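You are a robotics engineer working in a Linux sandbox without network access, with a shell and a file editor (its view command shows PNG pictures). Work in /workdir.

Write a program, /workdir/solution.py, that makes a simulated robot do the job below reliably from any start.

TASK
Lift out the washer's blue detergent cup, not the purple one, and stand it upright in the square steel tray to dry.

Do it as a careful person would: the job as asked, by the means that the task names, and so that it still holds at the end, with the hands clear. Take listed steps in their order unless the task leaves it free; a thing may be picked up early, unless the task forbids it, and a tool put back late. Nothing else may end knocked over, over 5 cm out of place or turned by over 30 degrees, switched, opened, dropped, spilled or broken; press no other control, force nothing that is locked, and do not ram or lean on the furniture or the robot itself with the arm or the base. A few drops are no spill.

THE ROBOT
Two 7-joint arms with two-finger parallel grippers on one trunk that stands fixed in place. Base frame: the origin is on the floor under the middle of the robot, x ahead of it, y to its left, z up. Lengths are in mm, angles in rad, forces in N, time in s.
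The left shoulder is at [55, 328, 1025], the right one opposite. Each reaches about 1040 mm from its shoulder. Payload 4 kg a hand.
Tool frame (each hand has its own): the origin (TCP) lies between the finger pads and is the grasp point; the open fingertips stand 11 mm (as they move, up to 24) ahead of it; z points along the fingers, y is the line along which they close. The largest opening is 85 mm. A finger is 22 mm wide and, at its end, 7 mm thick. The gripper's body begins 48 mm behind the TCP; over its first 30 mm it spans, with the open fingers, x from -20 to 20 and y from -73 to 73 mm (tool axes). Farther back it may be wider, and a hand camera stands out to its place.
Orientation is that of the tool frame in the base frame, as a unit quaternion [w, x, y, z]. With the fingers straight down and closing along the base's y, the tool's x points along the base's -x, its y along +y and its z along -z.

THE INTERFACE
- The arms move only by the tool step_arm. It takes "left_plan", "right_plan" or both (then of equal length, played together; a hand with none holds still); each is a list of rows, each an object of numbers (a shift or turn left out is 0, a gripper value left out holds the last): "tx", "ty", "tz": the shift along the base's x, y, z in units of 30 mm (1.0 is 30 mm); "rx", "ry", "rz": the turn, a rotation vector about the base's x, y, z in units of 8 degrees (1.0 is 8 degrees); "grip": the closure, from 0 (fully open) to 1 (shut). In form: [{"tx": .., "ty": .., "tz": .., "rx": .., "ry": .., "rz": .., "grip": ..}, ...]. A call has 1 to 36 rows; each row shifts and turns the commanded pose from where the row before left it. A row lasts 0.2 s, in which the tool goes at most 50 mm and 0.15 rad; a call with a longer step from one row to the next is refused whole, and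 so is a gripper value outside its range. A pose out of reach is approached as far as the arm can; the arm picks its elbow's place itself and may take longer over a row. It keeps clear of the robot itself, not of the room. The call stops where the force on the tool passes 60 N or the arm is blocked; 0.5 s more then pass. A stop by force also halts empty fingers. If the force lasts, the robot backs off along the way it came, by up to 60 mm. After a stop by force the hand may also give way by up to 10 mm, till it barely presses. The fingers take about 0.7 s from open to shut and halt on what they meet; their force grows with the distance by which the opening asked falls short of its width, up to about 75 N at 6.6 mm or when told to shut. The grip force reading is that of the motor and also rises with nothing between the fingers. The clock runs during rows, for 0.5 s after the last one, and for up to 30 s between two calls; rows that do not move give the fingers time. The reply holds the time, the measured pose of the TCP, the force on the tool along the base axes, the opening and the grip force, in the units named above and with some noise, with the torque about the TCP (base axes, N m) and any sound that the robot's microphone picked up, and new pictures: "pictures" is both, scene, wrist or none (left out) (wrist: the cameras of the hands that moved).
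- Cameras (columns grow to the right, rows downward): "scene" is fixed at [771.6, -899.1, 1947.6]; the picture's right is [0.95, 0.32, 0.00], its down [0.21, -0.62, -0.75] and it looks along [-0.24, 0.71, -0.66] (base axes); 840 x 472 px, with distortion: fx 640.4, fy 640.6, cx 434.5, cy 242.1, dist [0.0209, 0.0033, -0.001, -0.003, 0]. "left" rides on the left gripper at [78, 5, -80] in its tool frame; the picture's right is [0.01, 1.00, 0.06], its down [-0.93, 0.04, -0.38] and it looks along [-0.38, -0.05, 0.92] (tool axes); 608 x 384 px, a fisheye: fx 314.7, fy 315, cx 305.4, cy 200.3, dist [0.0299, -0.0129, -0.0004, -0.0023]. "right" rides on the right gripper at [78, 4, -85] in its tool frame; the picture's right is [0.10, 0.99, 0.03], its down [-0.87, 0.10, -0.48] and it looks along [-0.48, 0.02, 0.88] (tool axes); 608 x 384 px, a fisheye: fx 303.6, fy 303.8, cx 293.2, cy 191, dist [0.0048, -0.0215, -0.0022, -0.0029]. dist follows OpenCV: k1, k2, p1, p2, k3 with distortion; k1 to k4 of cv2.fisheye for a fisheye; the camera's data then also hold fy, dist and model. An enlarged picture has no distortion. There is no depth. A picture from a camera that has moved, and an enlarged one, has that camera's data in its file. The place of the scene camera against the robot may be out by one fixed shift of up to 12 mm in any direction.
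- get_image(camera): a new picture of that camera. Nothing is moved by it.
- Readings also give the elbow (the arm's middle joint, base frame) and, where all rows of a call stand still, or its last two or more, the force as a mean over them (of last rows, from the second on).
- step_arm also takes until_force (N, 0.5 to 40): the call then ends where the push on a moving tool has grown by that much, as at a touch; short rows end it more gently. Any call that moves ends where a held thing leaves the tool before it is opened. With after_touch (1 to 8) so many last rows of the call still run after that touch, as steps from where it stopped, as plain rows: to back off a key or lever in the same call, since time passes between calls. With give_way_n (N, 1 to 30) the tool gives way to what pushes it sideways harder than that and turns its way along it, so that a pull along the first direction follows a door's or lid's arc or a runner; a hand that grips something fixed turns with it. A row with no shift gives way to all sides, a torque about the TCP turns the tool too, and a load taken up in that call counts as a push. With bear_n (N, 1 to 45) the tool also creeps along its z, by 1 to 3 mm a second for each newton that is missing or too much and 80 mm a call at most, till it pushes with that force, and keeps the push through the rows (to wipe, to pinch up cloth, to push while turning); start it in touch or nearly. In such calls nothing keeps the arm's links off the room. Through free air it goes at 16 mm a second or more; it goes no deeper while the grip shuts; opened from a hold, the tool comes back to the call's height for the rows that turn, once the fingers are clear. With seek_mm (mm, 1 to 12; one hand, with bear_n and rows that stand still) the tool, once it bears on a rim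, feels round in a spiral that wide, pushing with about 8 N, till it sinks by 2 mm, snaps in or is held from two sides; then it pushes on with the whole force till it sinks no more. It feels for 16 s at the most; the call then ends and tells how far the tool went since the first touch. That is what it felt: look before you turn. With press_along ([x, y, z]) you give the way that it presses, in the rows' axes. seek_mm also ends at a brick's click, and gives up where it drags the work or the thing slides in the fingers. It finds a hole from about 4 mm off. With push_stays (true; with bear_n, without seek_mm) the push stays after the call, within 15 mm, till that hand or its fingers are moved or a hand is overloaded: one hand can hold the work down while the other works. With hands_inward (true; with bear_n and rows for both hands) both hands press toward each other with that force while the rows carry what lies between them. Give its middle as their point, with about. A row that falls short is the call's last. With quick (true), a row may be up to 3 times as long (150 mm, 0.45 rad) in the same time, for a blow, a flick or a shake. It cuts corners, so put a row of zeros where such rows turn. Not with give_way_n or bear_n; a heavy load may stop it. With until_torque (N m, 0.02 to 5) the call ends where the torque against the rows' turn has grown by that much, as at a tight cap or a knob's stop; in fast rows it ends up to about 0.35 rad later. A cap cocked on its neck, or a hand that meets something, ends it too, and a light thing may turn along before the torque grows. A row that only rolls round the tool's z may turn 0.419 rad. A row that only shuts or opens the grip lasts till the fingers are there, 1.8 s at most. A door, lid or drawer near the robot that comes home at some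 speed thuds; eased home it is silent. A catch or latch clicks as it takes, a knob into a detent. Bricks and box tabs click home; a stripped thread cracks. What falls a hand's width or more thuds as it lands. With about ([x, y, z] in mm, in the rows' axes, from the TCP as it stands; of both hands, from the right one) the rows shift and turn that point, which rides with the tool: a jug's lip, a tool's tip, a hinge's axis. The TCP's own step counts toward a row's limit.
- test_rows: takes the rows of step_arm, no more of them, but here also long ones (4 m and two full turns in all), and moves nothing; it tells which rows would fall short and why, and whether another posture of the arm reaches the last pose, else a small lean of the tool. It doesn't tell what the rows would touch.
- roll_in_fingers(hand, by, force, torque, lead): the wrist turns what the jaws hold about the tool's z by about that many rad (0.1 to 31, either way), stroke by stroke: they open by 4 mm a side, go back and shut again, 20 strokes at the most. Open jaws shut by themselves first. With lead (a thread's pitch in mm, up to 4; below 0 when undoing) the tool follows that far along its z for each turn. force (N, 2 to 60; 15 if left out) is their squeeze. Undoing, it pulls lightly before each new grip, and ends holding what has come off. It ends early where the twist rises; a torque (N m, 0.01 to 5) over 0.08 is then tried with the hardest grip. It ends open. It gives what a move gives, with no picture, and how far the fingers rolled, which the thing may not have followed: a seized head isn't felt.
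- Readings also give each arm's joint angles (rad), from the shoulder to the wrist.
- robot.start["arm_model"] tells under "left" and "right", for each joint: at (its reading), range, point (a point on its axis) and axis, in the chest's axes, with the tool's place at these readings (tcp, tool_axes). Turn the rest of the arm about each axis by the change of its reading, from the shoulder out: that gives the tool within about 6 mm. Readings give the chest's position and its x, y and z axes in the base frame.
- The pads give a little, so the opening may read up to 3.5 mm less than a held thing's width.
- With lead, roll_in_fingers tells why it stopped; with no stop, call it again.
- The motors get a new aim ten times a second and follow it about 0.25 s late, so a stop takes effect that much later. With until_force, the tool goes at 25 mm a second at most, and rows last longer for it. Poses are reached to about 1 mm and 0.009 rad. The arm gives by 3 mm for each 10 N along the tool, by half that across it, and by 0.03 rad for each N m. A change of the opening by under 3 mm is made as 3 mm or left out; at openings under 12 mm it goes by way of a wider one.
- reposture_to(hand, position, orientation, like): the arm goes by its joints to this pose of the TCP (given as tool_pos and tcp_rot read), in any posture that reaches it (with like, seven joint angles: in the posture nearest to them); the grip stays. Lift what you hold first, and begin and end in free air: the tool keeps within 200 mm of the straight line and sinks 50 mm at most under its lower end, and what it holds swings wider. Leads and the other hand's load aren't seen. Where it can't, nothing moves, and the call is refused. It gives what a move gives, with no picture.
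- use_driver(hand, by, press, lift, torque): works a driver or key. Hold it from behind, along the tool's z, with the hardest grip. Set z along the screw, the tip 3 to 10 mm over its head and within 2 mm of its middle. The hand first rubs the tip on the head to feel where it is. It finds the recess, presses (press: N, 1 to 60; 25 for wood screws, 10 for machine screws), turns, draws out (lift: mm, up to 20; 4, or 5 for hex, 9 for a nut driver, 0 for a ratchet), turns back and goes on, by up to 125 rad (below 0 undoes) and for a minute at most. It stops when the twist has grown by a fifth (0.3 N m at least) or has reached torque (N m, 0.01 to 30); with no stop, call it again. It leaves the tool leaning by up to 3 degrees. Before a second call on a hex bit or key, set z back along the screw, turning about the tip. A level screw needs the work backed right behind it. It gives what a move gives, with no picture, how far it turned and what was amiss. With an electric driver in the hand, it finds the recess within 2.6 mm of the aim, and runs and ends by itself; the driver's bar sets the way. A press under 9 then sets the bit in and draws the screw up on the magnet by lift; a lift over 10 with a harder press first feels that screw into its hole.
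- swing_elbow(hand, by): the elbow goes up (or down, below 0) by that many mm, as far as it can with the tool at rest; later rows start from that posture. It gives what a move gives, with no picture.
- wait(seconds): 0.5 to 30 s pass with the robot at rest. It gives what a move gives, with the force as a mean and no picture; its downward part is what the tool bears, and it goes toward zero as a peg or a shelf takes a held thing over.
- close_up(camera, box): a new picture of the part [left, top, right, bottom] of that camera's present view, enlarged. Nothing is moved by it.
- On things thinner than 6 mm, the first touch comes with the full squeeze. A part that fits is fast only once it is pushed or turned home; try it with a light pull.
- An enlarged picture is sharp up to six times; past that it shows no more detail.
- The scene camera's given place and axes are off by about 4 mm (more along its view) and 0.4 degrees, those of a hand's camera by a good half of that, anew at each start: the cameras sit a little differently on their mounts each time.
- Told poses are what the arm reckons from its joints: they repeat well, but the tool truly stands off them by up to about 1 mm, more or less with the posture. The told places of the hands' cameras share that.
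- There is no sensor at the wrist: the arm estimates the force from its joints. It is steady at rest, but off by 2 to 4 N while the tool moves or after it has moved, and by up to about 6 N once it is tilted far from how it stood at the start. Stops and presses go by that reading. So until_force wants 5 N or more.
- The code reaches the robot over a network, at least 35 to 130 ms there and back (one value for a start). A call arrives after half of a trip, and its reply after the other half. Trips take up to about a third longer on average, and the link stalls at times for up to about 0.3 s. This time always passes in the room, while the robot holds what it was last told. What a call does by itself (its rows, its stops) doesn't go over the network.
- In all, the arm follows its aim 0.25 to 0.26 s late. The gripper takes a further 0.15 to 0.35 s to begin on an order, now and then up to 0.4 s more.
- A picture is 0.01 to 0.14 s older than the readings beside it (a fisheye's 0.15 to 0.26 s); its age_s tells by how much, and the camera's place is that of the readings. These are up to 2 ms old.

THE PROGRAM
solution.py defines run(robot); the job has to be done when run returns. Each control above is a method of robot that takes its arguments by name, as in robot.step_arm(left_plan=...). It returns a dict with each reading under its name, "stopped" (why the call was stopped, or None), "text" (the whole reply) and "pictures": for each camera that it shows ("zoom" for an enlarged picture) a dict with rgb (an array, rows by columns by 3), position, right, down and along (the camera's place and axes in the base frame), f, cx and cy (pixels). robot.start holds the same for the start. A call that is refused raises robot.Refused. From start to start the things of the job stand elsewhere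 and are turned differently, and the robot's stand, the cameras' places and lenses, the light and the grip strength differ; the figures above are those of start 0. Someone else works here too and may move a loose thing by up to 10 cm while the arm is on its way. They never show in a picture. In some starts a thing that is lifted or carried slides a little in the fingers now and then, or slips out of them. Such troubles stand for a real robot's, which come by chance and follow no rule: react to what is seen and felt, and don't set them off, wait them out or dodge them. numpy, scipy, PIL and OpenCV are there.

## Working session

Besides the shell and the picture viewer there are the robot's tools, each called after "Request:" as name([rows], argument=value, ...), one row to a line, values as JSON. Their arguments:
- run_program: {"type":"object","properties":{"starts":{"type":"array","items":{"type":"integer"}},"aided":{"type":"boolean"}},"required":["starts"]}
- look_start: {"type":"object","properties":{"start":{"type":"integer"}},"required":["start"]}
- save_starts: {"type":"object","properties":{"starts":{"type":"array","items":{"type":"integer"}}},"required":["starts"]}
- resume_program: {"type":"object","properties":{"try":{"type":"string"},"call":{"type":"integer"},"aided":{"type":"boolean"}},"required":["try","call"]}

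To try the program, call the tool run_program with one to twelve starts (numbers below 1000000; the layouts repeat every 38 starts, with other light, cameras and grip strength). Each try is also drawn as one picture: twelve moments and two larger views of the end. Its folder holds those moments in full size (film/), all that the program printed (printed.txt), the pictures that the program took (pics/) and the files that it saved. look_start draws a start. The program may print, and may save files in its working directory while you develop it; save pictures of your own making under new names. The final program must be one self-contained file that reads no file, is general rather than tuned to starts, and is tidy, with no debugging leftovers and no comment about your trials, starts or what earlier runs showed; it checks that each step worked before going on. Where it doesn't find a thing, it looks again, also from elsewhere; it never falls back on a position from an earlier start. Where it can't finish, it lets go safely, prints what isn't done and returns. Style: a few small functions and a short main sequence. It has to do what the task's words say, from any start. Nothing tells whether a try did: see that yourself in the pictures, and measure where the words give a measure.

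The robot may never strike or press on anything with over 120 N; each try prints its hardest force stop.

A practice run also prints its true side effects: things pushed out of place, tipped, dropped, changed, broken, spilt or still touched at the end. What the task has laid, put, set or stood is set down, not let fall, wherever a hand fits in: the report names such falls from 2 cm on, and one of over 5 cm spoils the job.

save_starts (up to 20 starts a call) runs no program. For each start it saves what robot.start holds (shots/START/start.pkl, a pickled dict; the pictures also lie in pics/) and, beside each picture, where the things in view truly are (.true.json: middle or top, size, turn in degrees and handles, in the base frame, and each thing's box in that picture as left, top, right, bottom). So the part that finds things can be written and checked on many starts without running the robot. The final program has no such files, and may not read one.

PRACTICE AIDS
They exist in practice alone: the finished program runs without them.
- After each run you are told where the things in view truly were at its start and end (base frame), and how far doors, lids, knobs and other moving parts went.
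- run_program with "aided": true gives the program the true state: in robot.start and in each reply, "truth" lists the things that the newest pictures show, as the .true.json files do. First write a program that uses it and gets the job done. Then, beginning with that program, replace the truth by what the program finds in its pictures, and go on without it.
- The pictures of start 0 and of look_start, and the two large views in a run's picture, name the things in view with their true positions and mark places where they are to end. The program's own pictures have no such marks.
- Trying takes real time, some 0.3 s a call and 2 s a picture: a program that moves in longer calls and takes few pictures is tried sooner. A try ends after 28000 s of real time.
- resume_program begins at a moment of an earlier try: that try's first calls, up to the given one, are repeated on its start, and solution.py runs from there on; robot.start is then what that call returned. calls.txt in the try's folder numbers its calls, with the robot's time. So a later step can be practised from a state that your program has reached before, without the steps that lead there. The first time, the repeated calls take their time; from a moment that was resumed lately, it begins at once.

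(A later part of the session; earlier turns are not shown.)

```bash
cd /workdir && cat main.py && cat dbg.py && ls runs
```

```text
"""Lift the blue detergent cup out of the washer's drawer and stand it in the steel tray."""
from collections import namedtuple
from itertools import product

import cv2
import numpy as np
from numpy.linalg import norm
from scipy.spatial.transform import Rotation

UP = np.array([0.0, 0.0, 1.0])
UPPER_ARM, FOREARM, HAND, REACH = 421, 315, 310, 727
CUP_HEIGHT, TRAY_HEIGHT, TRAY_FLOOR = 66, 45, 4
FRONT = 140
DRAWER_HEIGHT = 1275

Rim = namedtuple("Rim", "centre axes score")
Shape = namedtuple("Shape", "points normals width shade turn")


class Setback(Exception):
    """A step did not have the result that the next one needs."""


def level(angle):
    return np.array([np.cos(angle), np.sin(angle), 0.0])


def turned(vector):
    return Rotation.from_rotvec(vector).as_matrix()


def bearing(v):
    return np.arctan2(v[1], v[0])


def tool_axes(heading, pitch):
    return Rotation.from_euler("ZYZ", [heading, np.pi / 2 + pitch, np.pi]).as_matrix()


def blueness(rgb):
    r, g, b = np.moveaxis(rgb, -1, 0)
    vivid = np.clip(((b - r) / (b + 12) - 0.2) / 0.15, 0, 1)
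    hue = (g - r) / np.maximum(b - r, 1)
    return np.sqrt(b) * vivid * np.clip((hue + 0.12) / 0.15, 0, 1) * np.clip((0.8 - hue) / 0.15, 0, 1)


def lightness(rgb):
    return np.sqrt(rgb.min(axis=-1))


def rim_shape(quarter, width, shade, turn):
    half = np.vstack([quarter, np.multiply(quarter, [-1, 1])[-2::-1]])
    ring = np.vstack([half, -half[1:]])
    along = np.r_[0, np.cumsum(norm(np.diff(ring, axis=0), axis=1))]
    at = np.linspace(0, along[-1], 160, endpoint=False)
    points = np.column_stack([np.interp(at, along, ring[:, 0]), np.interp(at, along, ring[:, 1]), 0 * at])
    normals = np.cross(np.roll(points, -1, 0) - np.roll(points, 1, 0), UP)
    return Shape(points, normals / norm(normals, axis=1)[:, None], width, shade, turn)


CUP = rim_shape([(64.7, 0), (63, 29), (57.5, 35.6), (47, 39), (0, 40)], 4.4, blueness, 180)
TRAY = rim_shape([(99, 0), (99, 79), (96.3, 89), (89, 96.3), (79, 99), (0, 99)], 4.0, lightness, 90)


def project(pic, points):
    x, y, z = np.moveaxis((points - pic["position"]) @ np.c_[pic["right"], pic["down"], pic["along"]], -1, 0)
    k = pic.get("dist", np.zeros(5))
    if pic.get("model") == "fisheye":
        r = np.hypot(x, y) + 1e-9
        t = np.minimum(np.arctan2(r, z), 1.4)
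        s = t * np.polyval([*k[::-1], 1], t * t) / r
        x, y = x * s, y * s
    else:
        x, y = np.clip([x, y] / np.maximum(z, 1), -1.5, 1.5)
        r = x * x + y * y
        s = np.polyval([k[4], k[1], k[0], 1], r) + 2 * k[2] * y + 2 * k[3] * x
        x, y = x * s + k[3] * r, y * s + k[2] * r
    return np.stack([pic["cx"] + pic["f"] * x, pic["cy"] + pic.get("fy", pic["f"]) * y], -1).astype(np.float32)


def sample(image, pic, points):
    return cv2.remap(image, project(pic, points), None, cv2.INTER_LINEAR, borderValue=np.nan)


def shaded(pic, shape):
    return shape.shade(cv2.GaussianBlur(pic["rgb"].astype(np.float32), (0, 0), 0.7))


def search_rim(pics, shape, near, span):
    cell = 2.0
    size = int(norm(shape.points, axis=1).max() / cell) + 4
    ticks = cell * np.arange(-size - span // cell, size + span // cell + 1)
    grid = near + np.dstack([*np.meshgrid(ticks, ticks), np.zeros((len(ticks),) * 2)])
    edges = 0
    for pic in pics:
        plan = cv2.GaussianBlur(sample(shaded(pic, shape), pic, grid), (0, 0), 1.0)
        slope = np.nan_to_num(np.dstack(np.gradient(plan)[::-1]))
        edges = edges + slope / (norm(slope, axis=2, keepdims=True) + 0.25) / len(pics)
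    best = Rim(near, np.eye(3), -1)
    for yaw in np.radians(np.arange(0, shape.turn, shape.turn / 45)):
        axes, stencil = turned(yaw * UP), np.zeros((2 * size + 1, 2 * size + 1, 2), np.float32)
        for side in (-1, 1):
            col, row, _ = np.round((shape.points + 3 * side * shape.normals) @ axes.T / cell + size).astype(int).T
            np.add.at(stencil, (row, col), -side * (shape.normals @ axes.T)[:, :2] / (2 * len(row)))
        _, score, _, (col, row) = cv2.minMaxLoc(cv2.matchTemplate(edges, stencil, cv2.TM_CCORR))
        if score > best.score:
            best = Rim(grid[row + size, col + size], axes, score)
    return best


def fit_rim(pics, shape, guess, tilt=0.0):
    shades = [shaded(pic, shape) for pic in pics]
    rng = np.random.default_rng(0)
    tries = rng.normal(size=(200, 6)) * [4, 4, 6, tilt, tilt, 0.03]
    sight = pics[-1]["position"] - guess.centre
    tries[:, :2] += tries[:, 2:3] * sight[:2] / sight[2]
    for _ in range(14):
        axes = turned(tries[:, 3:]) @ guess.axes
        scores = 0
        for pic, shade in zip(pics, shades):
            inner, middle, outer = (sample(shade, pic, (shape.points + k * shape.width * shape.normals) @ axes.transpose(0, 2, 1)
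                                           + guess.centre + tries[:, None, :3]) for k in (-1, 0, 1))
            steps = np.nan_to_num([middle - inner, middle - outer])
            scores = scores + (steps / (np.abs(steps) + 1.0)).mean(axis=(0, 2)) / len(pics)
        best = tries[np.argsort(-scores)[:25]]
        tries = rng.multivariate_normal(best.mean(axis=0), 1.5 * np.cov(best.T), len(tries))
    return Rim(guess.centre + best[:, :3].mean(axis=0), turned(best[:, 3:].mean(axis=0)) @ guess.axes, scores.max())


def locate(pics, shape, near, span, rises=(0,)):
    found = [fit_rim(pics, shape, search_rim(pics, shape, near + rise * UP, span)) for rise in rises]
    return max(found, key=lambda rim: rim.score)


class Arm:
    def __init__(self, robot, side):
        self.robot, self.side, self.reply = robot, side, robot.start
        model = robot.start["arm_model"][side]
        self.shoulder = np.r_[model["point"][0][:2], 0] + robot.start["chest position"]
        self.mirror = np.sign(model["axis"][0][2])
        self.squint = 0.0

    def read(self, name):
        return np.array(self.reply[f"{self.side}_{name}"])

    @property
    def pos(self):
        return self.read("tool_pos")

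    @property
    def axes(self):
        return Rotation.from_quat(np.roll(self.read("tcp_rot"), -1)).as_matrix()

    def stretch(self, pos, axes):
        return pos - HAND * axes[:, 2] - self.shoulder

    def reaches(self, pos, axes):
        return norm(self.stretch(pos, axes)) <= REACH

    def flattened(self, pos, axes):
        for _ in range(45):
            if not self.reaches(pos, axes):
                axes = axes @ turned([0, 0.01, 0])
        return axes

    def posture(self, pos, axes):
        stretch = self.stretch(pos, axes)
        d = min(norm(stretch), REACH)
        lean = np.arccos(stretch[2] / norm(stretch)) - np.arccos((UPPER_ARM**2 + d * d - FOREARM**2) / (2 * UPPER_ARM * d))
        bend = np.arccos((d * d - UPPER_ARM**2 - FOREARM**2) / (2 * UPPER_ARM * FOREARM))
        forearm = Rotation.from_euler("ZY", [bearing(stretch), lean + bend])
        twist, nod, roll = (forearm.inv() * Rotation.from_matrix(axes * [-1, -1, 1])).as_euler("ZYZ")
        joints = np.array([bearing(stretch), lean, 0, bend, -twist, nod, -roll])
        joints[::2] *= self.mirror
        return joints, self.shoulder + UPPER_ARM * (np.sin(lean) * level(bearing(stretch)) + np.cos(lean) * UP)

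    def step(self, rows, **options):
        self.reply = self.robot.step_arm(**{f"{self.side}_plan": rows}, **options)

    def glide(self, pos, axes, stride, **options):
        shift, turn = pos - self.pos, Rotation.from_matrix(self.flattened(pos, axes) @ self.axes.T).as_rotvec()
        count = int(np.clip(np.ceil(max(norm(shift), 350 * norm(turn)) / stride), 1, 36))
        row = np.r_[shift / 30, np.degrees(turn) / 8] / count
        self.step([dict(zip(("tx", "ty", "tz", "rx", "ry", "rz"), row.tolist()))] * count, **options)

    def check_at(self, pos):
        if self.reply["stopped"] or norm(self.pos - pos) > 8:
            raise Setback(self.reply["stopped"] or "the hand fell short of its aim")

    def move(self, pos, axes=None, stride=35):
        self.glide(pos, self.axes if axes is None else axes, stride)
        self.check_at(pos)

    def feel(self, pos, axes):
        self.glide(pos, axes, 2, until_force=5)
        return bool(self.reply["stopped"])

    def swing(self, pos, axes):
        axes = self.flattened(pos, axes)
        self.reply = self.robot.reposture_to(
            hand=self.side, position=pos.tolist(), like=self.posture(pos, axes)[0].tolist(),
            orientation=np.roll(Rotation.from_matrix(axes).as_quat(), 1).tolist())
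        self.check_at(pos)

    def open(self, gap):
        self.step([{"grip": 1 - gap / 85}] * 3)

    def picture(self):
        pic = self.robot.get_image(camera=self.side)["pictures"][self.side]
        return {**pic, "position": pic["position"] - self.squint * self.axes[:, 1]}

    def calibrate(self):
        pic, offsets = self.picture(), np.arange(-8, 8, 0.2)
        light = lightness(pic["rgb"].astype(np.float32))

        def line(y):
            spots = np.stack(np.broadcast_arrays(11, y + offsets, np.arange(-20, -5)[:, None]), -1)
            return sample(light, pic, self.pos + spots @ self.axes.T).mean(axis=0)

        bands = [line(y - 2) + line(y + 2) - line(y - 3.4) - line(y + 3.4) for y in (-46.5, 46.5)]
        self.squint += offsets[np.argmax(bands, axis=1)].mean()
        print("squint", offsets[np.argmax(bands, axis=1)], np.max(bands, axis=1))


def scene_picture(robot, point, radius, shift=0):
    whole = robot.start["pictures"]["scene"]
    corners = project(whole, point + radius * np.array([level(a) for a in range(12)]))
    box = np.clip([corners.min(axis=0), corners.max(axis=0)], 0, whole["rgb"].shape[1::-1])
    pic = robot.close_up(camera="scene", box=box.astype(int).ravel().tolist())["pictures"]["zoom"]
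    return {**pic, "position": pic["position"] + shift}


def washer_frame(cup):
    flip = np.sign(cup.centre @ cup.axes[:, 1])
    return cup._replace(axes=cup.axes * [flip, flip, 1])


def elbow_room(arm, washer, pos, axes):
    elbow = arm.posture(pos, axes)[1]
    links = np.vstack([np.linspace(arm.shoulder, elbow, 15), np.linspace(elbow, pos - HAND * axes[:, 2], 12)])
    _, depth, height = ((links - washer.centre) @ washer.axes).T
    return np.hypot(np.maximum(FRONT - depth, 0), np.maximum(height - 42, 0)).min()


def plan_placing(arm, washer, tray, pitch, hold):
    """hold: cup centre from the TCP in the level frame of the heading."""
    options = []
    for turn, dx, dy in product(np.radians(np.arange(-45, 46, 5)), *[np.arange(-28, 29, 7)] * 2):
        heading = bearing(tray.centre - arm.shoulder) + turn
        frame = turned(heading * UP)
        if np.abs(CUP.points @ frame.T @ tray.axes + [dx, dy, 0]).max() > 83:
            continue
        pos = tray.centre + tray.axes @ [dx, dy, CUP_HEIGHT + TRAY_FLOOR - TRAY_HEIGHT] - frame @ hold
        axes = tool_axes(heading, pitch)
        spare = REACH - norm(arm.stretch(pos, axes))
        if spare >= 0:
            room = elbow_room(arm, washer, pos, axes)
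            options.append((min(room, 110) + 0.4 * min(spare, 40) - 0.5 * np.hypot(dx, dy) - 3 * abs(turn), room, heading, pos))
    return max(options, key=lambda o: o[0], default=None)


def look_at(arm, point, heading, back, above):
    arm.move(point - back * level(heading) + above * UP, tool_axes(heading, 0.42))
    return arm.picture()


def run(robot):
    scene = robot.start["pictures"]["scene"]
    rough = search_rim([scene], CUP, np.array([600, 0, DRAWER_HEIGHT]), 900)
    washer = washer_frame(search_rim([scene_picture(robot, rough.centre, 160)], CUP, rough.centre, 80))
    right, inward, _ = washer.axes.T
    heading = bearing(-right)
    arms = [Arm(robot, s) for s in ("right", "left")]
    arm = next(a for a in arms if a.reaches(washer.centre + 40 * inward + 10 * right, tool_axes(heading, 0.1)))
    middle = washer.centre + washer.axes @ [250, 380, 87]
    out = bearing(arm.pos - arm.shoulder)
    arm.move(np.r_[(arm.shoulder + 310 * level(out))[:2], middle[2] + 80], tool_axes(0, 0.8) * [-1, -1, 1])
    h = bearing(middle - arm.shoulder)
    arm.move(arm.pos, arm.axes @ turned(arm.mirror * arm.read("joint angles")[6] * UP), 48)
    pos = np.r_[(arm.shoulder + 565 * level(h))[:2], middle[2] + 125]
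    arm.move(pos, tool_axes(h, 0.35))
    arm.reply = robot.swing_elbow(hand=arm.side, by=150)
    arm.swing(pos, tool_axes(h, 0.35))
    arm.calibrate()
    first = arm.picture()
    tray = locate([first], TRAY, middle, 350, (-20, 0, 20))
    tray = fit_rim([first, look_at(arm, tray.centre, bearing(tray.centre - arm.shoulder), 140, 80)], TRAY, tray)
    shift = tray.centre - locate([scene_picture(robot, tray.centre, 250)], TRAY, tray.centre, 50).centre
    first = look_at(arm, washer.centre + 20 * inward, heading, 120, 140)
    cup = locate([first], CUP, washer.centre, 100, (-15, 0, 15))
    cup = washer = washer_frame(fit_rim([first, look_at(arm, cup.centre + 20 * inward, heading, 85, 60)], CUP, cup))
    right, inward, _ = washer.axes.T
    heading = bearing(-right)
    spot = cup.centre + 39 * inward + 12 * right
    for pitch in np.radians(np.arange(30, 11, -2)):
        place = arm.reaches(spot + 20 * UP, tool_axes(heading, pitch)) and plan_placing(arm, washer, tray, pitch, np.array([12, 40, -5]))
        if place and (place[1] > 100 or pitch < 0.25):
            break
    print("pitch", np.degrees(pitch).round(), place[1].round())
    axes = tool_axes(heading, pitch)
    arm.open(13.5)
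    arm.move(spot + 30 * UP, axes, 20)
    arm.picture()
    arm.feel(spot - 10 * UP, axes)
    arm.move(arm.pos + 1.5 * UP, axes)
    arm.open(0)
    hold = np.array([12, 40, cup.centre[2] - arm.pos[2]])
    print("hold", hold)
    arm.move(arm.pos + 55 * UP + 2 * inward, axes, 12)
    high = tray.centre[2] + CUP_HEIGHT + 25 - hold[2]
    pos = np.r_[arm.pos[:2], high]
    while not arm.reaches(pos, tool_axes(heading, pitch - 0.12)):
        pos += 5 * right
    arm.move(pos, axes, 20)
    arm.picture()
    for _ in range(3):
        _, room, h, pos = plan_placing(arm, washer, tray, pitch, hold)
        axes = tool_axes(h, pitch)
        arm.move(np.r_[pos[:2], high], axes, 22)
        pics = [scene_picture(robot, tray.centre, 250, shift), arm.picture()]
        frame = arm.axes @ tool_axes(0, pitch).T
        fit_rim(pics, CUP, Rim(arm.pos + frame @ hold, frame, 0), 0.06)
        old, tray = tray, locate(pics, TRAY, tray.centre, 150)
        if norm(old.centre - tray.centre) < 6:
            break
    arm.feel(pos - 15 * UP, axes)
    arm.open(20)
    arm.move(arm.pos + 45 * UP - 10 * level(h), stride=12)
    arm.open(85)
    pics = [look_at(arm, tray.centre, bearing(tray.centre - arm.shoulder), 140, 100)]
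    pics = [scene_picture(robot, tray.centre, 250, shift)] + pics
    locate(pics, TRAY, tray.centre, 100)
    locate(pics, CUP, tray.centre + 25 * UP, 100)


# ---- practice logging ----
np.set_printoptions(precision=1, suppress=True, linewidth=220)
_T = {}
def _upd(r):
    t = r.get('truth')
    if t is None: return
    if isinstance(t, dict): t = t.get('things', t)
    for x in t: _T[x['name']] = x
def _ts(nm):
    x = _T.get(nm)
    return f"{np.array(x['centre'])} y{x['yaw']:.0f} t{x['tilt']}" if x else ''
class _R:
    def __init__(s, r): s._r = r; s.start = r.start; s.Refused = r.Refused; s.n = 0; _upd(r.start)
    def __getattr__(s, k):
        f = getattr(s._r, k)
        def g(**kw):
            s.n += 1
            try: r = f(**kw)
            except s._r.Refused as e:
                print(s.n, k, 'REFUSED', e); raise
            _upd(r)
            h = kw.get('hand') or ('left' if 'left_plan' in kw else 'right' if 'right_plan' in kw else None)
            if h and f'{h}_tool_pos' in r:
                R = Rotation.from_quat(np.roll(r[h + '_tcp_rot'], -1)).as_matrix()
                snd = [l for l in r['text'].split('\n') if any(w in l.lower() for w in ('sound', 'thud', 'click', 'hear'))]
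                print(s.n, k[:4], 't', r['t'], np.array(r[h + '_tool_pos']), 'h%.0f p%.0f' % (np.degrees(bearing(R[:, 2])), np.degrees(np.arcsin(-R[2, 2]))), 'q', np.array(r[h + '_joint angles']), 'F', np.array(r[h + '_wrist_force']), 'gap', r[h + '_finger_gap'], 'STOP ' + r['stopped'][:90] if r['stopped'] else '', *snd)
            else:
                print(s.n, k, 'cup', _ts('detergent cup'), 'tray', _ts('steel tray'))
            return r
        return g
def _wrap(f):
    def g(pics, shape, *a, **kw):
        r = f(pics, shape, *a, **kw)
        nm = 'detergent cup' if shape is CUP else 'steel tray'
        x = _T.get(nm); e = ''
        if x:
            c = r.centre - r.axes[:, 2] * (33 if shape is CUP else 22.5)
            e = f"err {c - x['centre']} yaw {(np.degrees(bearing(r.axes[:, 0])) - x['yaw'] + shape.turn / 2) % shape.turn - shape.turn / 2:.1f} truetilt {x['tilt']}"
        print('    ', f.__name__, nm[-4:], len(pics), r.centre, 'yaw %.1f tilt %.1f score %.2f' % (np.degrees(bearing(r.axes[:, 0])), np.degrees(np.arccos(min(1, r.axes[2, 2]))), r.score), e)
        return r
    return g
fit_rim = _wrap(fit_rim)
_run = run
def run(robot):
    import contextlib, io, traceback
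    buf = io.StringIO()
    with contextlib.redirect_stdout(buf):
        try: _run(_R(robot))
        except Exception: print('CRASH', traceback.format_exc()[-600:])
    open('log.txt', 'w').write(buf.getvalue())
    print('\n'.join(l[:200] for l in buf.getvalue().split('\n') if l and not l[0].isdigit() and l[0] != ' '))
003_start3
004_start8
005_start3
008_start16
008_start23
008_start29
008_start34
009_start16
009_start23
010_start23
011_start16
011_start23
012_start1
012_start19
012_start2
012_start24
012_start29
012_start34
012_start37
012_start5
```

```bash
cd /workdir && for s in 5 29; do echo == $s; cat runs/012_start$s/log.txt; done; ls runs/012_start5 runs/012_start19
```

```text
== 5
1 close_up cup [ 776.  225. 1238.] y-126 t0 tray [ 838. -325. 1336.] y59 t0
2 step t 5.4 [ 361.5 -257.7 1442.6] h0 p46 q [-0.4 -0.3 -0.4  1.  -0.1  1.7  3.1] F [ 1.2 -1.5  0. ] gap 85.2 
3 step t 10.6 [ 361.2 -256.1 1442.3] h0 p46 q [-1.1 -0.4 -0.4  1.  -0.6  1.8  0.3] F [ 0.4 -1.7 -0.1] gap 85.2 
4 step t 12.9 [ 619.3 -253.1 1487.7] h8 p20 q [-1.7 -0.2 -1.5  1.1 -0.6  0.9  0.4] F [ 0.  -1.6  0.2] gap 85.2 
5 swin t 14.3 [ 620.2 -253.8 1487. ] h8 p20 q [-1.8 -0.1 -1.7  1.1 -0.3  0.9  0.2] F [ 0.1 -1.7  0.5] gap 85.2 
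6 repo t 19.8 [ 619.4 -252.9 1487.5] h8 p20 q [-0.5  0.  -0.6  1.1 -0.   0.8  0. ] F [ 1.6 -2.5  1.4] gap 85.2 
7 get_image cup [ 776.  225. 1238.] y-126 t0 tray [ 838. -325. 1336.] y59 t0
squint [0.  2.4] [13.5 13.9]
8 get_image cup [ 776.  225. 1238.] y-126 t0 tray [ 838. -325. 1336.] y59 t0
     fit_rim tray 1 [ 853.6 -320.5 1346.5] yaw 59.2 tilt 0.0 score 0.38 err [ 15.6   4.5 -12. ] yaw 0.2 truetilt 0
     fit_rim tray 1 [ 839.7 -324.3 1359.5] yaw 59.2 tilt 0.0 score 0.64 err [1.7 0.7 1. ] yaw 0.2 truetilt 0
     fit_rim tray 1 [ 825.7 -328.3 1373.6] yaw 58.9 tilt 0.0 score 0.33 err [-12.3  -3.3  15.1] yaw -0.1 truetilt 0
9 step t 23.2 [ 699.9 -325.6 1438.9] h0 p24 q [-0.4  0.2 -0.6  1.   0.3  0.8 -0.1] F [ 0.4 -1.9  0.9] gap 85.2 
10 get_image cup [ 776.  225. 1238.] y-126 t0 tray [ 838. -325. 1336.] y59 t0
     fit_rim tray 2 [ 839.9 -325.  1358. ] yaw 59.1 tilt 0.0 score 0.59 err [ 1.9  0.  -0.5] yaw 0.1 truetilt 0
11 close_up cup [ 776.  225. 1238.] y-126 t0 tray [ 838. -325. 1336.] y59 t0
     fit_rim tray 1 [ 838.8 -325.4 1354.3] yaw 59.3 tilt 0.0 score 0.53 err [ 0.8 -0.4 -4.2] yaw 0.3 truetilt 0
12 step t 27.0 [ 707.4  111.1 1415.6] h52 p22 q [ 0.3  0.7 -0.8  0.3  0.3  1.1  0.3] F [ 0.3 -2.6  0. ] gap 85.2 
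13 get_image cup [ 776.  225. 1238.] y-126 t0 tray [ 838. -325. 1336.] y59 t0
     fit_rim  cup 1 [ 775.8  226.9 1275. ] yaw 54.3 tilt 0.0 score 0.69 err [-0.2  1.9  4. ] yaw 0.3 truetilt 0
     fit_rim  cup 1 [ 775.8  226.9 1275. ] yaw 54.3 tilt 0.0 score 0.69 err [-0.2  1.9  4. ] yaw 0.3 truetilt 0
     fit_rim  cup 1 [ 741.8  222.1 1275.1] yaw 141.1 tilt 0.0 score 0.27 err [-34.2  -2.9   4.1] yaw 87.1 truetilt 0
14 step t 28.9 [ 739.7  147.9 1334.9] h52 p24 q [ 0.3  0.8 -0.8  0.5  0.3  0.9  0.3] F [ 1.  -2.6  0.5] gap 85.2 
15 get_image cup [ 776.  225. 1238.] y-126 t0 tray [ 838. -325. 1336.] y59 t0
     fit_rim  cup 2 [ 776.6  226.8 1270.2] yaw 54.0 tilt 0.0 score 0.59 err [ 0.6  1.8 -0.8] yaw -0.0 truetilt 0
pitch 16.0 155.0
16 step t 31.5 [ 739.8  147.9 1334.6] h52 p24 q [ 0.3  0.8 -0.8  0.5  0.3  0.9  0.3] F [ 0.7 -2.9  0.6] gap 14.0 
17 step t 33.1 [ 800.5  194.1 1301. ] h54 p16 q [ 0.4  1.  -0.8  0.3  0.2  0.7  0.5] F [ 0.8 -2.6  1. ] gap 14.0 
18 get_image cup [ 776.  225. 1238.] y-126 t0 tray [ 838. -325. 1336.] y59 t0
19 step t 37.2 [ 801.   193.3 1277.1] h54 p16 q [ 0.3  1.  -0.8  0.4  0.2  0.6  0.5] F [ 0.4 -2.2  1. ] gap 14.0 STOP stopped in row 17 (right hand): the force on the tool changed by as much as was asked; the
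20 step t 38.1 [ 800.8  194.1 1278. ] h54 p16 q [ 0.3  1.  -0.8  0.4  0.2  0.7  0.5] F [ 0.2 -2.4  0.6] gap 14.0 
21 step t 39.9 [ 800.5  193.5 1279.9] h54 p16 q [ 0.3  1.  -0.8  0.4  0.2  0.7  0.5] F [ 2.1 -2.4  2.6] gap 3.2 
hold [12.  40.  -9.7]
22 step t 41.6 [ 802.5  193.8 1332.2] h54 p10 q [ 0.3  1.  -0.9  0.3  0.2  0.7  0.5] F [ 0.5 -2.3 -0.2] gap 2.9 
23 step t 44.0 [ 743.7  112.7 1460. ] h54 p10 q [ 0.3  0.8 -0.9  0.3  0.1  0.9  0.5] F [ 0.9 -1.9 -0.1] gap 2.9 
24 get_image cup [ 722.  148. 1418.] y-125 t8 tray [ 838. -325. 1336.] y59 t0
25 step t 49.6 [ 829.1 -366.8 1458.2] h0 p15 q [-0.2  0.5 -0.4  0.6  0.3  0.7 -0.1] F [ 0.  -1.1  0.2] gap 2.9 
26 close_up cup [ 840. -328. 1416.] y-179 t3 tray [ 838. -325. 1336.] y59 t0
27 get_image cup [ 840. -328. 1416.] y-179 t3 tray [ 838. -325. 1336.] y59 t0
     fit_rim  cup 2 [ 844.2 -325.3 1450.5] yaw 1.6 tilt 3.5 score 0.31 err [3.4 0.8 1.5] yaw 0.6 truetilt 3
     fit_rim tray 2 [ 833.5 -327.8 1364. ] yaw 59.4 tilt 0.0 score 0.27 err [-4.5 -2.8  5.5] yaw 0.4 truetilt 0
28 step t 51.6 [ 821.3 -367.1 1458.4] h0 p16 q [-0.3  0.5 -0.4  0.6  0.3  0.8 -0. ] F [ 0.7 -1.   0.2] gap 2.9 
29 close_up cup [ 832. -329. 1416.] y-179 t4 tray [ 838. -325. 1336.] y59 t0
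30 get_image cup [ 832. -329. 1416.] y-179 t4 tray [ 838. -325. 1336.] y59 t0
     fit_rim  cup 2 [ 836.4 -325.8 1450.4] yaw 1.3 tilt 4.3 score 0.31 err [3.1 1.1 1.5] yaw 0.3 truetilt 4
     fit_rim tray 2 [ 836.8 -326.4 1360.9] yaw 59.6 tilt 0.0 score 0.29 err [-1.2 -1.4  2.4] yaw 0.6 truetilt 0
31 step t 59.8 [ 821.3 -368.6 1394.6] h0 p16 q [-0.3  0.4 -0.4  1.   0.3  0.5 -0.1] F [ 0.2 -2.   1.1] gap 3.2 STOP stopped in row 34 (right hand): the force on the tool changed by as much as was asked; the
32 step t 61.3 [ 822.1 -367.7 1394.7] h0 p16 q [-0.3  0.4 -0.4  1.   0.3  0.5 -0.1] F [ 0.3 -2.   0.4] gap 20.0 
33 step t 62.7 [ 811.3 -367.1 1438.9] h0 p16 q [-0.3  0.4 -0.4  0.8  0.3  0.7 -0.1] F [ 0.9 -1.8  0.4] gap 20.0 
34 step t 64.7 [ 811.6 -367.4 1439.5] h0 p16 q [-0.3  0.4 -0.4  0.8  0.3  0.7 -0.1] F [ 1.1 -1.2  1.1] gap 85.2 
35 step t 66.1 [ 696.4 -326.8 1461.2] h-0 p24 q [-0.3  0.2 -0.4  0.9  0.2  0.9 -0.1] F [-0.2 -1.   0.7] gap 85.2 
36 get_image cup [ 833. -329. 1350.] y-180 t0 tray [ 838. -325. 1336.] y59 t0
37 close_up cup [ 833. -329. 1350.] y-180 t0 tray [ 838. -325. 1336.] y59 t0
     fit_rim tray 2 [ 840.1 -325.6 1358.3] yaw 59.0 tilt 0.0 score 0.69 err [ 2.1 -0.6 -0.2] yaw 0.0 truetilt 0
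     fit_rim  cup 2 [ 832.7 -329.8 1385.1] yaw 0.8 tilt 0.0 score 0.60 err [-0.3 -0.8  2.1] yaw 0.8 truetilt 0
== 29
1 close_up cup [ 765.  260. 1235.] y-128 t0 tray [ 865.  -32. 1333.] y-134 t0
2 step t 5.2 [ 361.7 -259.  1441.9] h0 p46 q [ 0.3 -0.2 -0.2  1.   0.3  1.7  2.8] F [-0.4 -0.8 -0.6] gap 85.3 
3 step t 9.9 [ 361.7 -258.3 1441.9] h0 p46 q [-0.5 -0.3 -0.4  1.  -0.1  1.7  0.3] F [-0.3 -0.6  1.6] gap 85.3 
4 step t 12.2 [ 615.9 -228.6 1486.4] h11 p20 q [-0.4  0.  -0.6  1.1 -0.   0.8  0. ] F [ 0.6 -2.7  2.6] gap 85.3 
5 swin t 13.1 [ 615.2 -227.7 1486.2] h11 p20 q [-0.4  0.  -0.6  1.1 -0.   0.8  0. ] F [ 0.3 -2.7  2.1] gap 85.3 
6 repo t 15.4 [ 615.5 -227.8 1487.1] h11 p20 q [-0.4  0.  -0.6  1.1 -0.   0.8  0. ] F [ 1.9 -1.7  1.1] gap 85.3 
7 get_image cup [ 765.  260. 1235.] y-128 t0 tray [ 865.  -32. 1333.] y-134 t0
squint [0.4 0.2] [11.3 11.9]
8 get_image cup [ 765.  260. 1235.] y-128 t0 tray [ 865.  -32. 1333.] y-134 t0
     fit_rim tray 1 [ 866.9  -32.6 1351.9] yaw 46.7 tilt 0.0 score 0.47 err [ 1.9 -0.6 -3.6] yaw 0.7 truetilt 0
     fit_rim tray 1 [ 866.9  -32.7 1352. ] yaw 46.7 tilt 0.0 score 0.47 err [ 1.9 -0.7 -3.5] yaw 0.7 truetilt 0
     fit_rim tray 1 [ 837.4  -39.  1374.8] yaw 47.0 tilt 0.0 score 0.29 err [-27.6  -7.   19.3] yaw 1.0 truetilt 0
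9 step t 19.7 [ 735.5  -82.2 1432.3] h20 p24 q [ 0.1  0.4 -0.6  0.7  0.5  0.9 -0.2] F [ 1.7 -0.5  2.2] gap 85.3 
10 get_image cup [ 765.  260. 1235.] y-128 t0 tray [ 865.  -32. 1333.] y-134 t0
     fit_rim tray 2 [ 867.8  -31.7 1351.2] yaw 46.8 tilt 0.0 score 0.50 err [ 2.8  0.3 -4.3] yaw 0.8 truetilt 0
11 close_up cup [ 765.  260. 1235.] y-128 t0 tray [ 865.  -32. 1333.] y-134 t0
     fit_rim tray 1 [ 870.4  -34.8 1364.5] yaw 46.0 tilt 0.0 score 0.82 err [ 5.4 -2.8  9. ] yaw 0.0 truetilt 0
12 step t 22.9 [ 713.7  151.9 1413.5] h52 p19 q [ 0.4  0.8 -0.8  0.3  0.3  1.   0.3] F [-0.5  0.3  2.1] gap 85.3 
13 get_image cup [ 765.  260. 1235.] y-128 t0 tray [ 865.  -32. 1333.] y-134 t0
     fit_rim  cup 1 [ 767.   261.1 1266.6] yaw 52.1 tilt 0.0 score 0.65 err [ 2.   1.1 -1.4] yaw 0.1 truetilt 0
     fit_rim  cup 1 [ 767.   261.1 1266.6] yaw 52.1 tilt 0.0 score 0.65 err [ 2.   1.1 -1.4] yaw 0.1 truetilt 0
     fit_rim  cup 1 [ 722.2  247.8 1297.5] yaw 140.4 tilt 0.0 score 0.24 err [-42.8 -12.2  29.5] yaw 88.4 truetilt 0
14 step t 24.9 [ 730.4  181.8 1327.3] h52 p24 q [ 0.4  0.8 -0.8  0.4  0.4  0.9  0.2] F [ 1.4 -1.2  1.7] gap 85.3 
15 get_image cup [ 765.  260. 1235.] y-128 t0 tray [ 865.  -32. 1333.] y-134 t0
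     fit_rim  cup 2 [ 767.4  262.  1262.8] yaw 52.1 tilt 0.0 score 0.58 err [ 2.4  2.  -5.2] yaw 0.1 truetilt 0
pitch 16.0 155.0
16 step t 27.1 [ 731.1  181.6 1327.3] h52 p24 q [ 0.4  0.8 -0.8  0.4  0.4  0.9  0.2] F [-0.1  0.2  1.5] gap 13.5 
17 step t 28.8 [ 790.   228.5 1292.7] h52 p16 q [ 0.4  1.  -0.9  0.3  0.4  0.7  0.4] F [-0.5 -0.7  0.9] gap 13.5 
18 get_image cup [ 765.  260. 1235.] y-128 t0 tray [ 865.  -32. 1333.] y-134 t0
19 step t 31.9 [ 790.1  228.4 1274.1] h52 p16 q [ 0.4  1.  -0.9  0.4  0.4  0.6  0.3] F [-0.9 -0.2  3.9] gap 13.5 STOP stopped in row 12 (right hand): the force on the tool changed by as much as was asked; the
20 step t 32.6 [ 790.3  228.4 1274.8] h52 p16 q [ 0.4  1.  -0.9  0.4  0.4  0.6  0.3] F [ 0.5 -1.2  2. ] gap 13.5 
21 step t 34.4 [ 789.4  228.5 1277.2] h52 p16 q [ 0.4  1.  -0.9  0.4  0.4  0.6  0.3] F [-0.3 -0.2  3.6] gap 3.1 
hold [ 12.   40.  -14.4]
22 step t 35.9 [ 791.1  228.1 1330.3] h52 p10 q [ 0.4  1.  -0.9  0.3  0.3  0.6  0.4] F [ 0.4 -1.8  1.3] gap 2.9 
23 step t 38.0 [ 734.   152.  1455.6] h52 p10 q [ 0.3  0.8 -0.9  0.3  0.3  0.8  0.3] F [0.2 1.4 2.3] gap 2.9 
24 get_image cup [ 713.  186. 1413.] y-128 t8 tray [ 865.  -32. 1333.] y-134 t0
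25 step t 41.1 [ 866.1  -73.1 1458.8] h15 p10 q [ 0.3  0.7 -0.4  0.3  0.5  0.8 -0.2] F [-0.1 -0.6  2.6] gap 2.9 
26 close_up cup [ 870.  -33. 1416.] y-165 t7 tray [ 865.  -32. 1333.] y-134 t0
27 get_image cup [ 870.  -33. 1416.] y-165 t7 tray [ 865.  -32. 1333.] y-134 t0
     fit_rim  cup 2 [ 868.9  -29.2 1447.7] yaw 15.2 tilt 8.3 score 0.53 err [ 3.3  1.8 -1. ] yaw 0.2 truetilt 7
     fit_rim tray 2 [ 869.   -30.5 1353.2] yaw 46.3 tilt 0.0 score 0.36 err [ 4.   1.5 -2.3] yaw 0.3 truetilt 0
28 step t 48.7 [ 866.1  -73.3 1392.9] h15 p15 q [ 0.2  0.7 -0.5  0.6  0.6  0.7 -0.3] F [ 1.4 -1.   4.6] gap 3.1 STOP stopped in row 32 (right hand): the force on the tool changed by as much as was asked; the
29 step t 50.2 [ 866.8  -73.  1393. ] h15 p15 q [ 0.2  0.7 -0.5  0.5  0.6  0.7 -0.3] F [-0.4 -1.3  3.8] gap 20.0 
30 step t 51.6 [ 856.7  -75.2 1437.1] h15 p14 q [ 0.2  0.7 -0.5  0.3  0.6  0.8 -0.2] F [ 0.6 -0.7  2.5] gap 20.0 
31 step t 53.7 [ 857.   -76.6 1437.5] h15 p14 q [ 0.2  0.7 -0.5  0.3  0.6  0.8 -0.2] F [ 1.3 -1.   2.5] gap 85.3 
32 step t 55.8 [ 738.9  -78.5 1452.5] h20 p24 q [ 0.2  0.5 -0.5  0.5  0.4  1.  -0.1] F [-1.7 -2.3  1.7] gap 85.3 
33 get_image cup [ 866.  -33. 1347.] y-165 t0 tray [ 865.  -32. 1333.] y-134 t0
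34 close_up cup [ 866.  -33. 1347.] y-165 t0 tray [ 865.  -32. 1333.] y-134 t0
     fit_rim tray 2 [ 868.3  -31.1 1352. ] yaw 46.3 tilt 0.0 score 0.73 err [ 3.3  0.9 -3.5] yaw 0.3 truetilt 0
     fit_rim  cup 2 [ 868.6  -32.1 1377.2] yaw 15.1 tilt 0.0 score 0.69 err [ 2.6  0.9 -2.8] yaw 0.1 truetilt 0
runs/012_start19:
pics
printed.txt
solution.py

runs/012_start5:
calls.txt
film
film.png
log.txt
pics
printed.txt
solution.py
```

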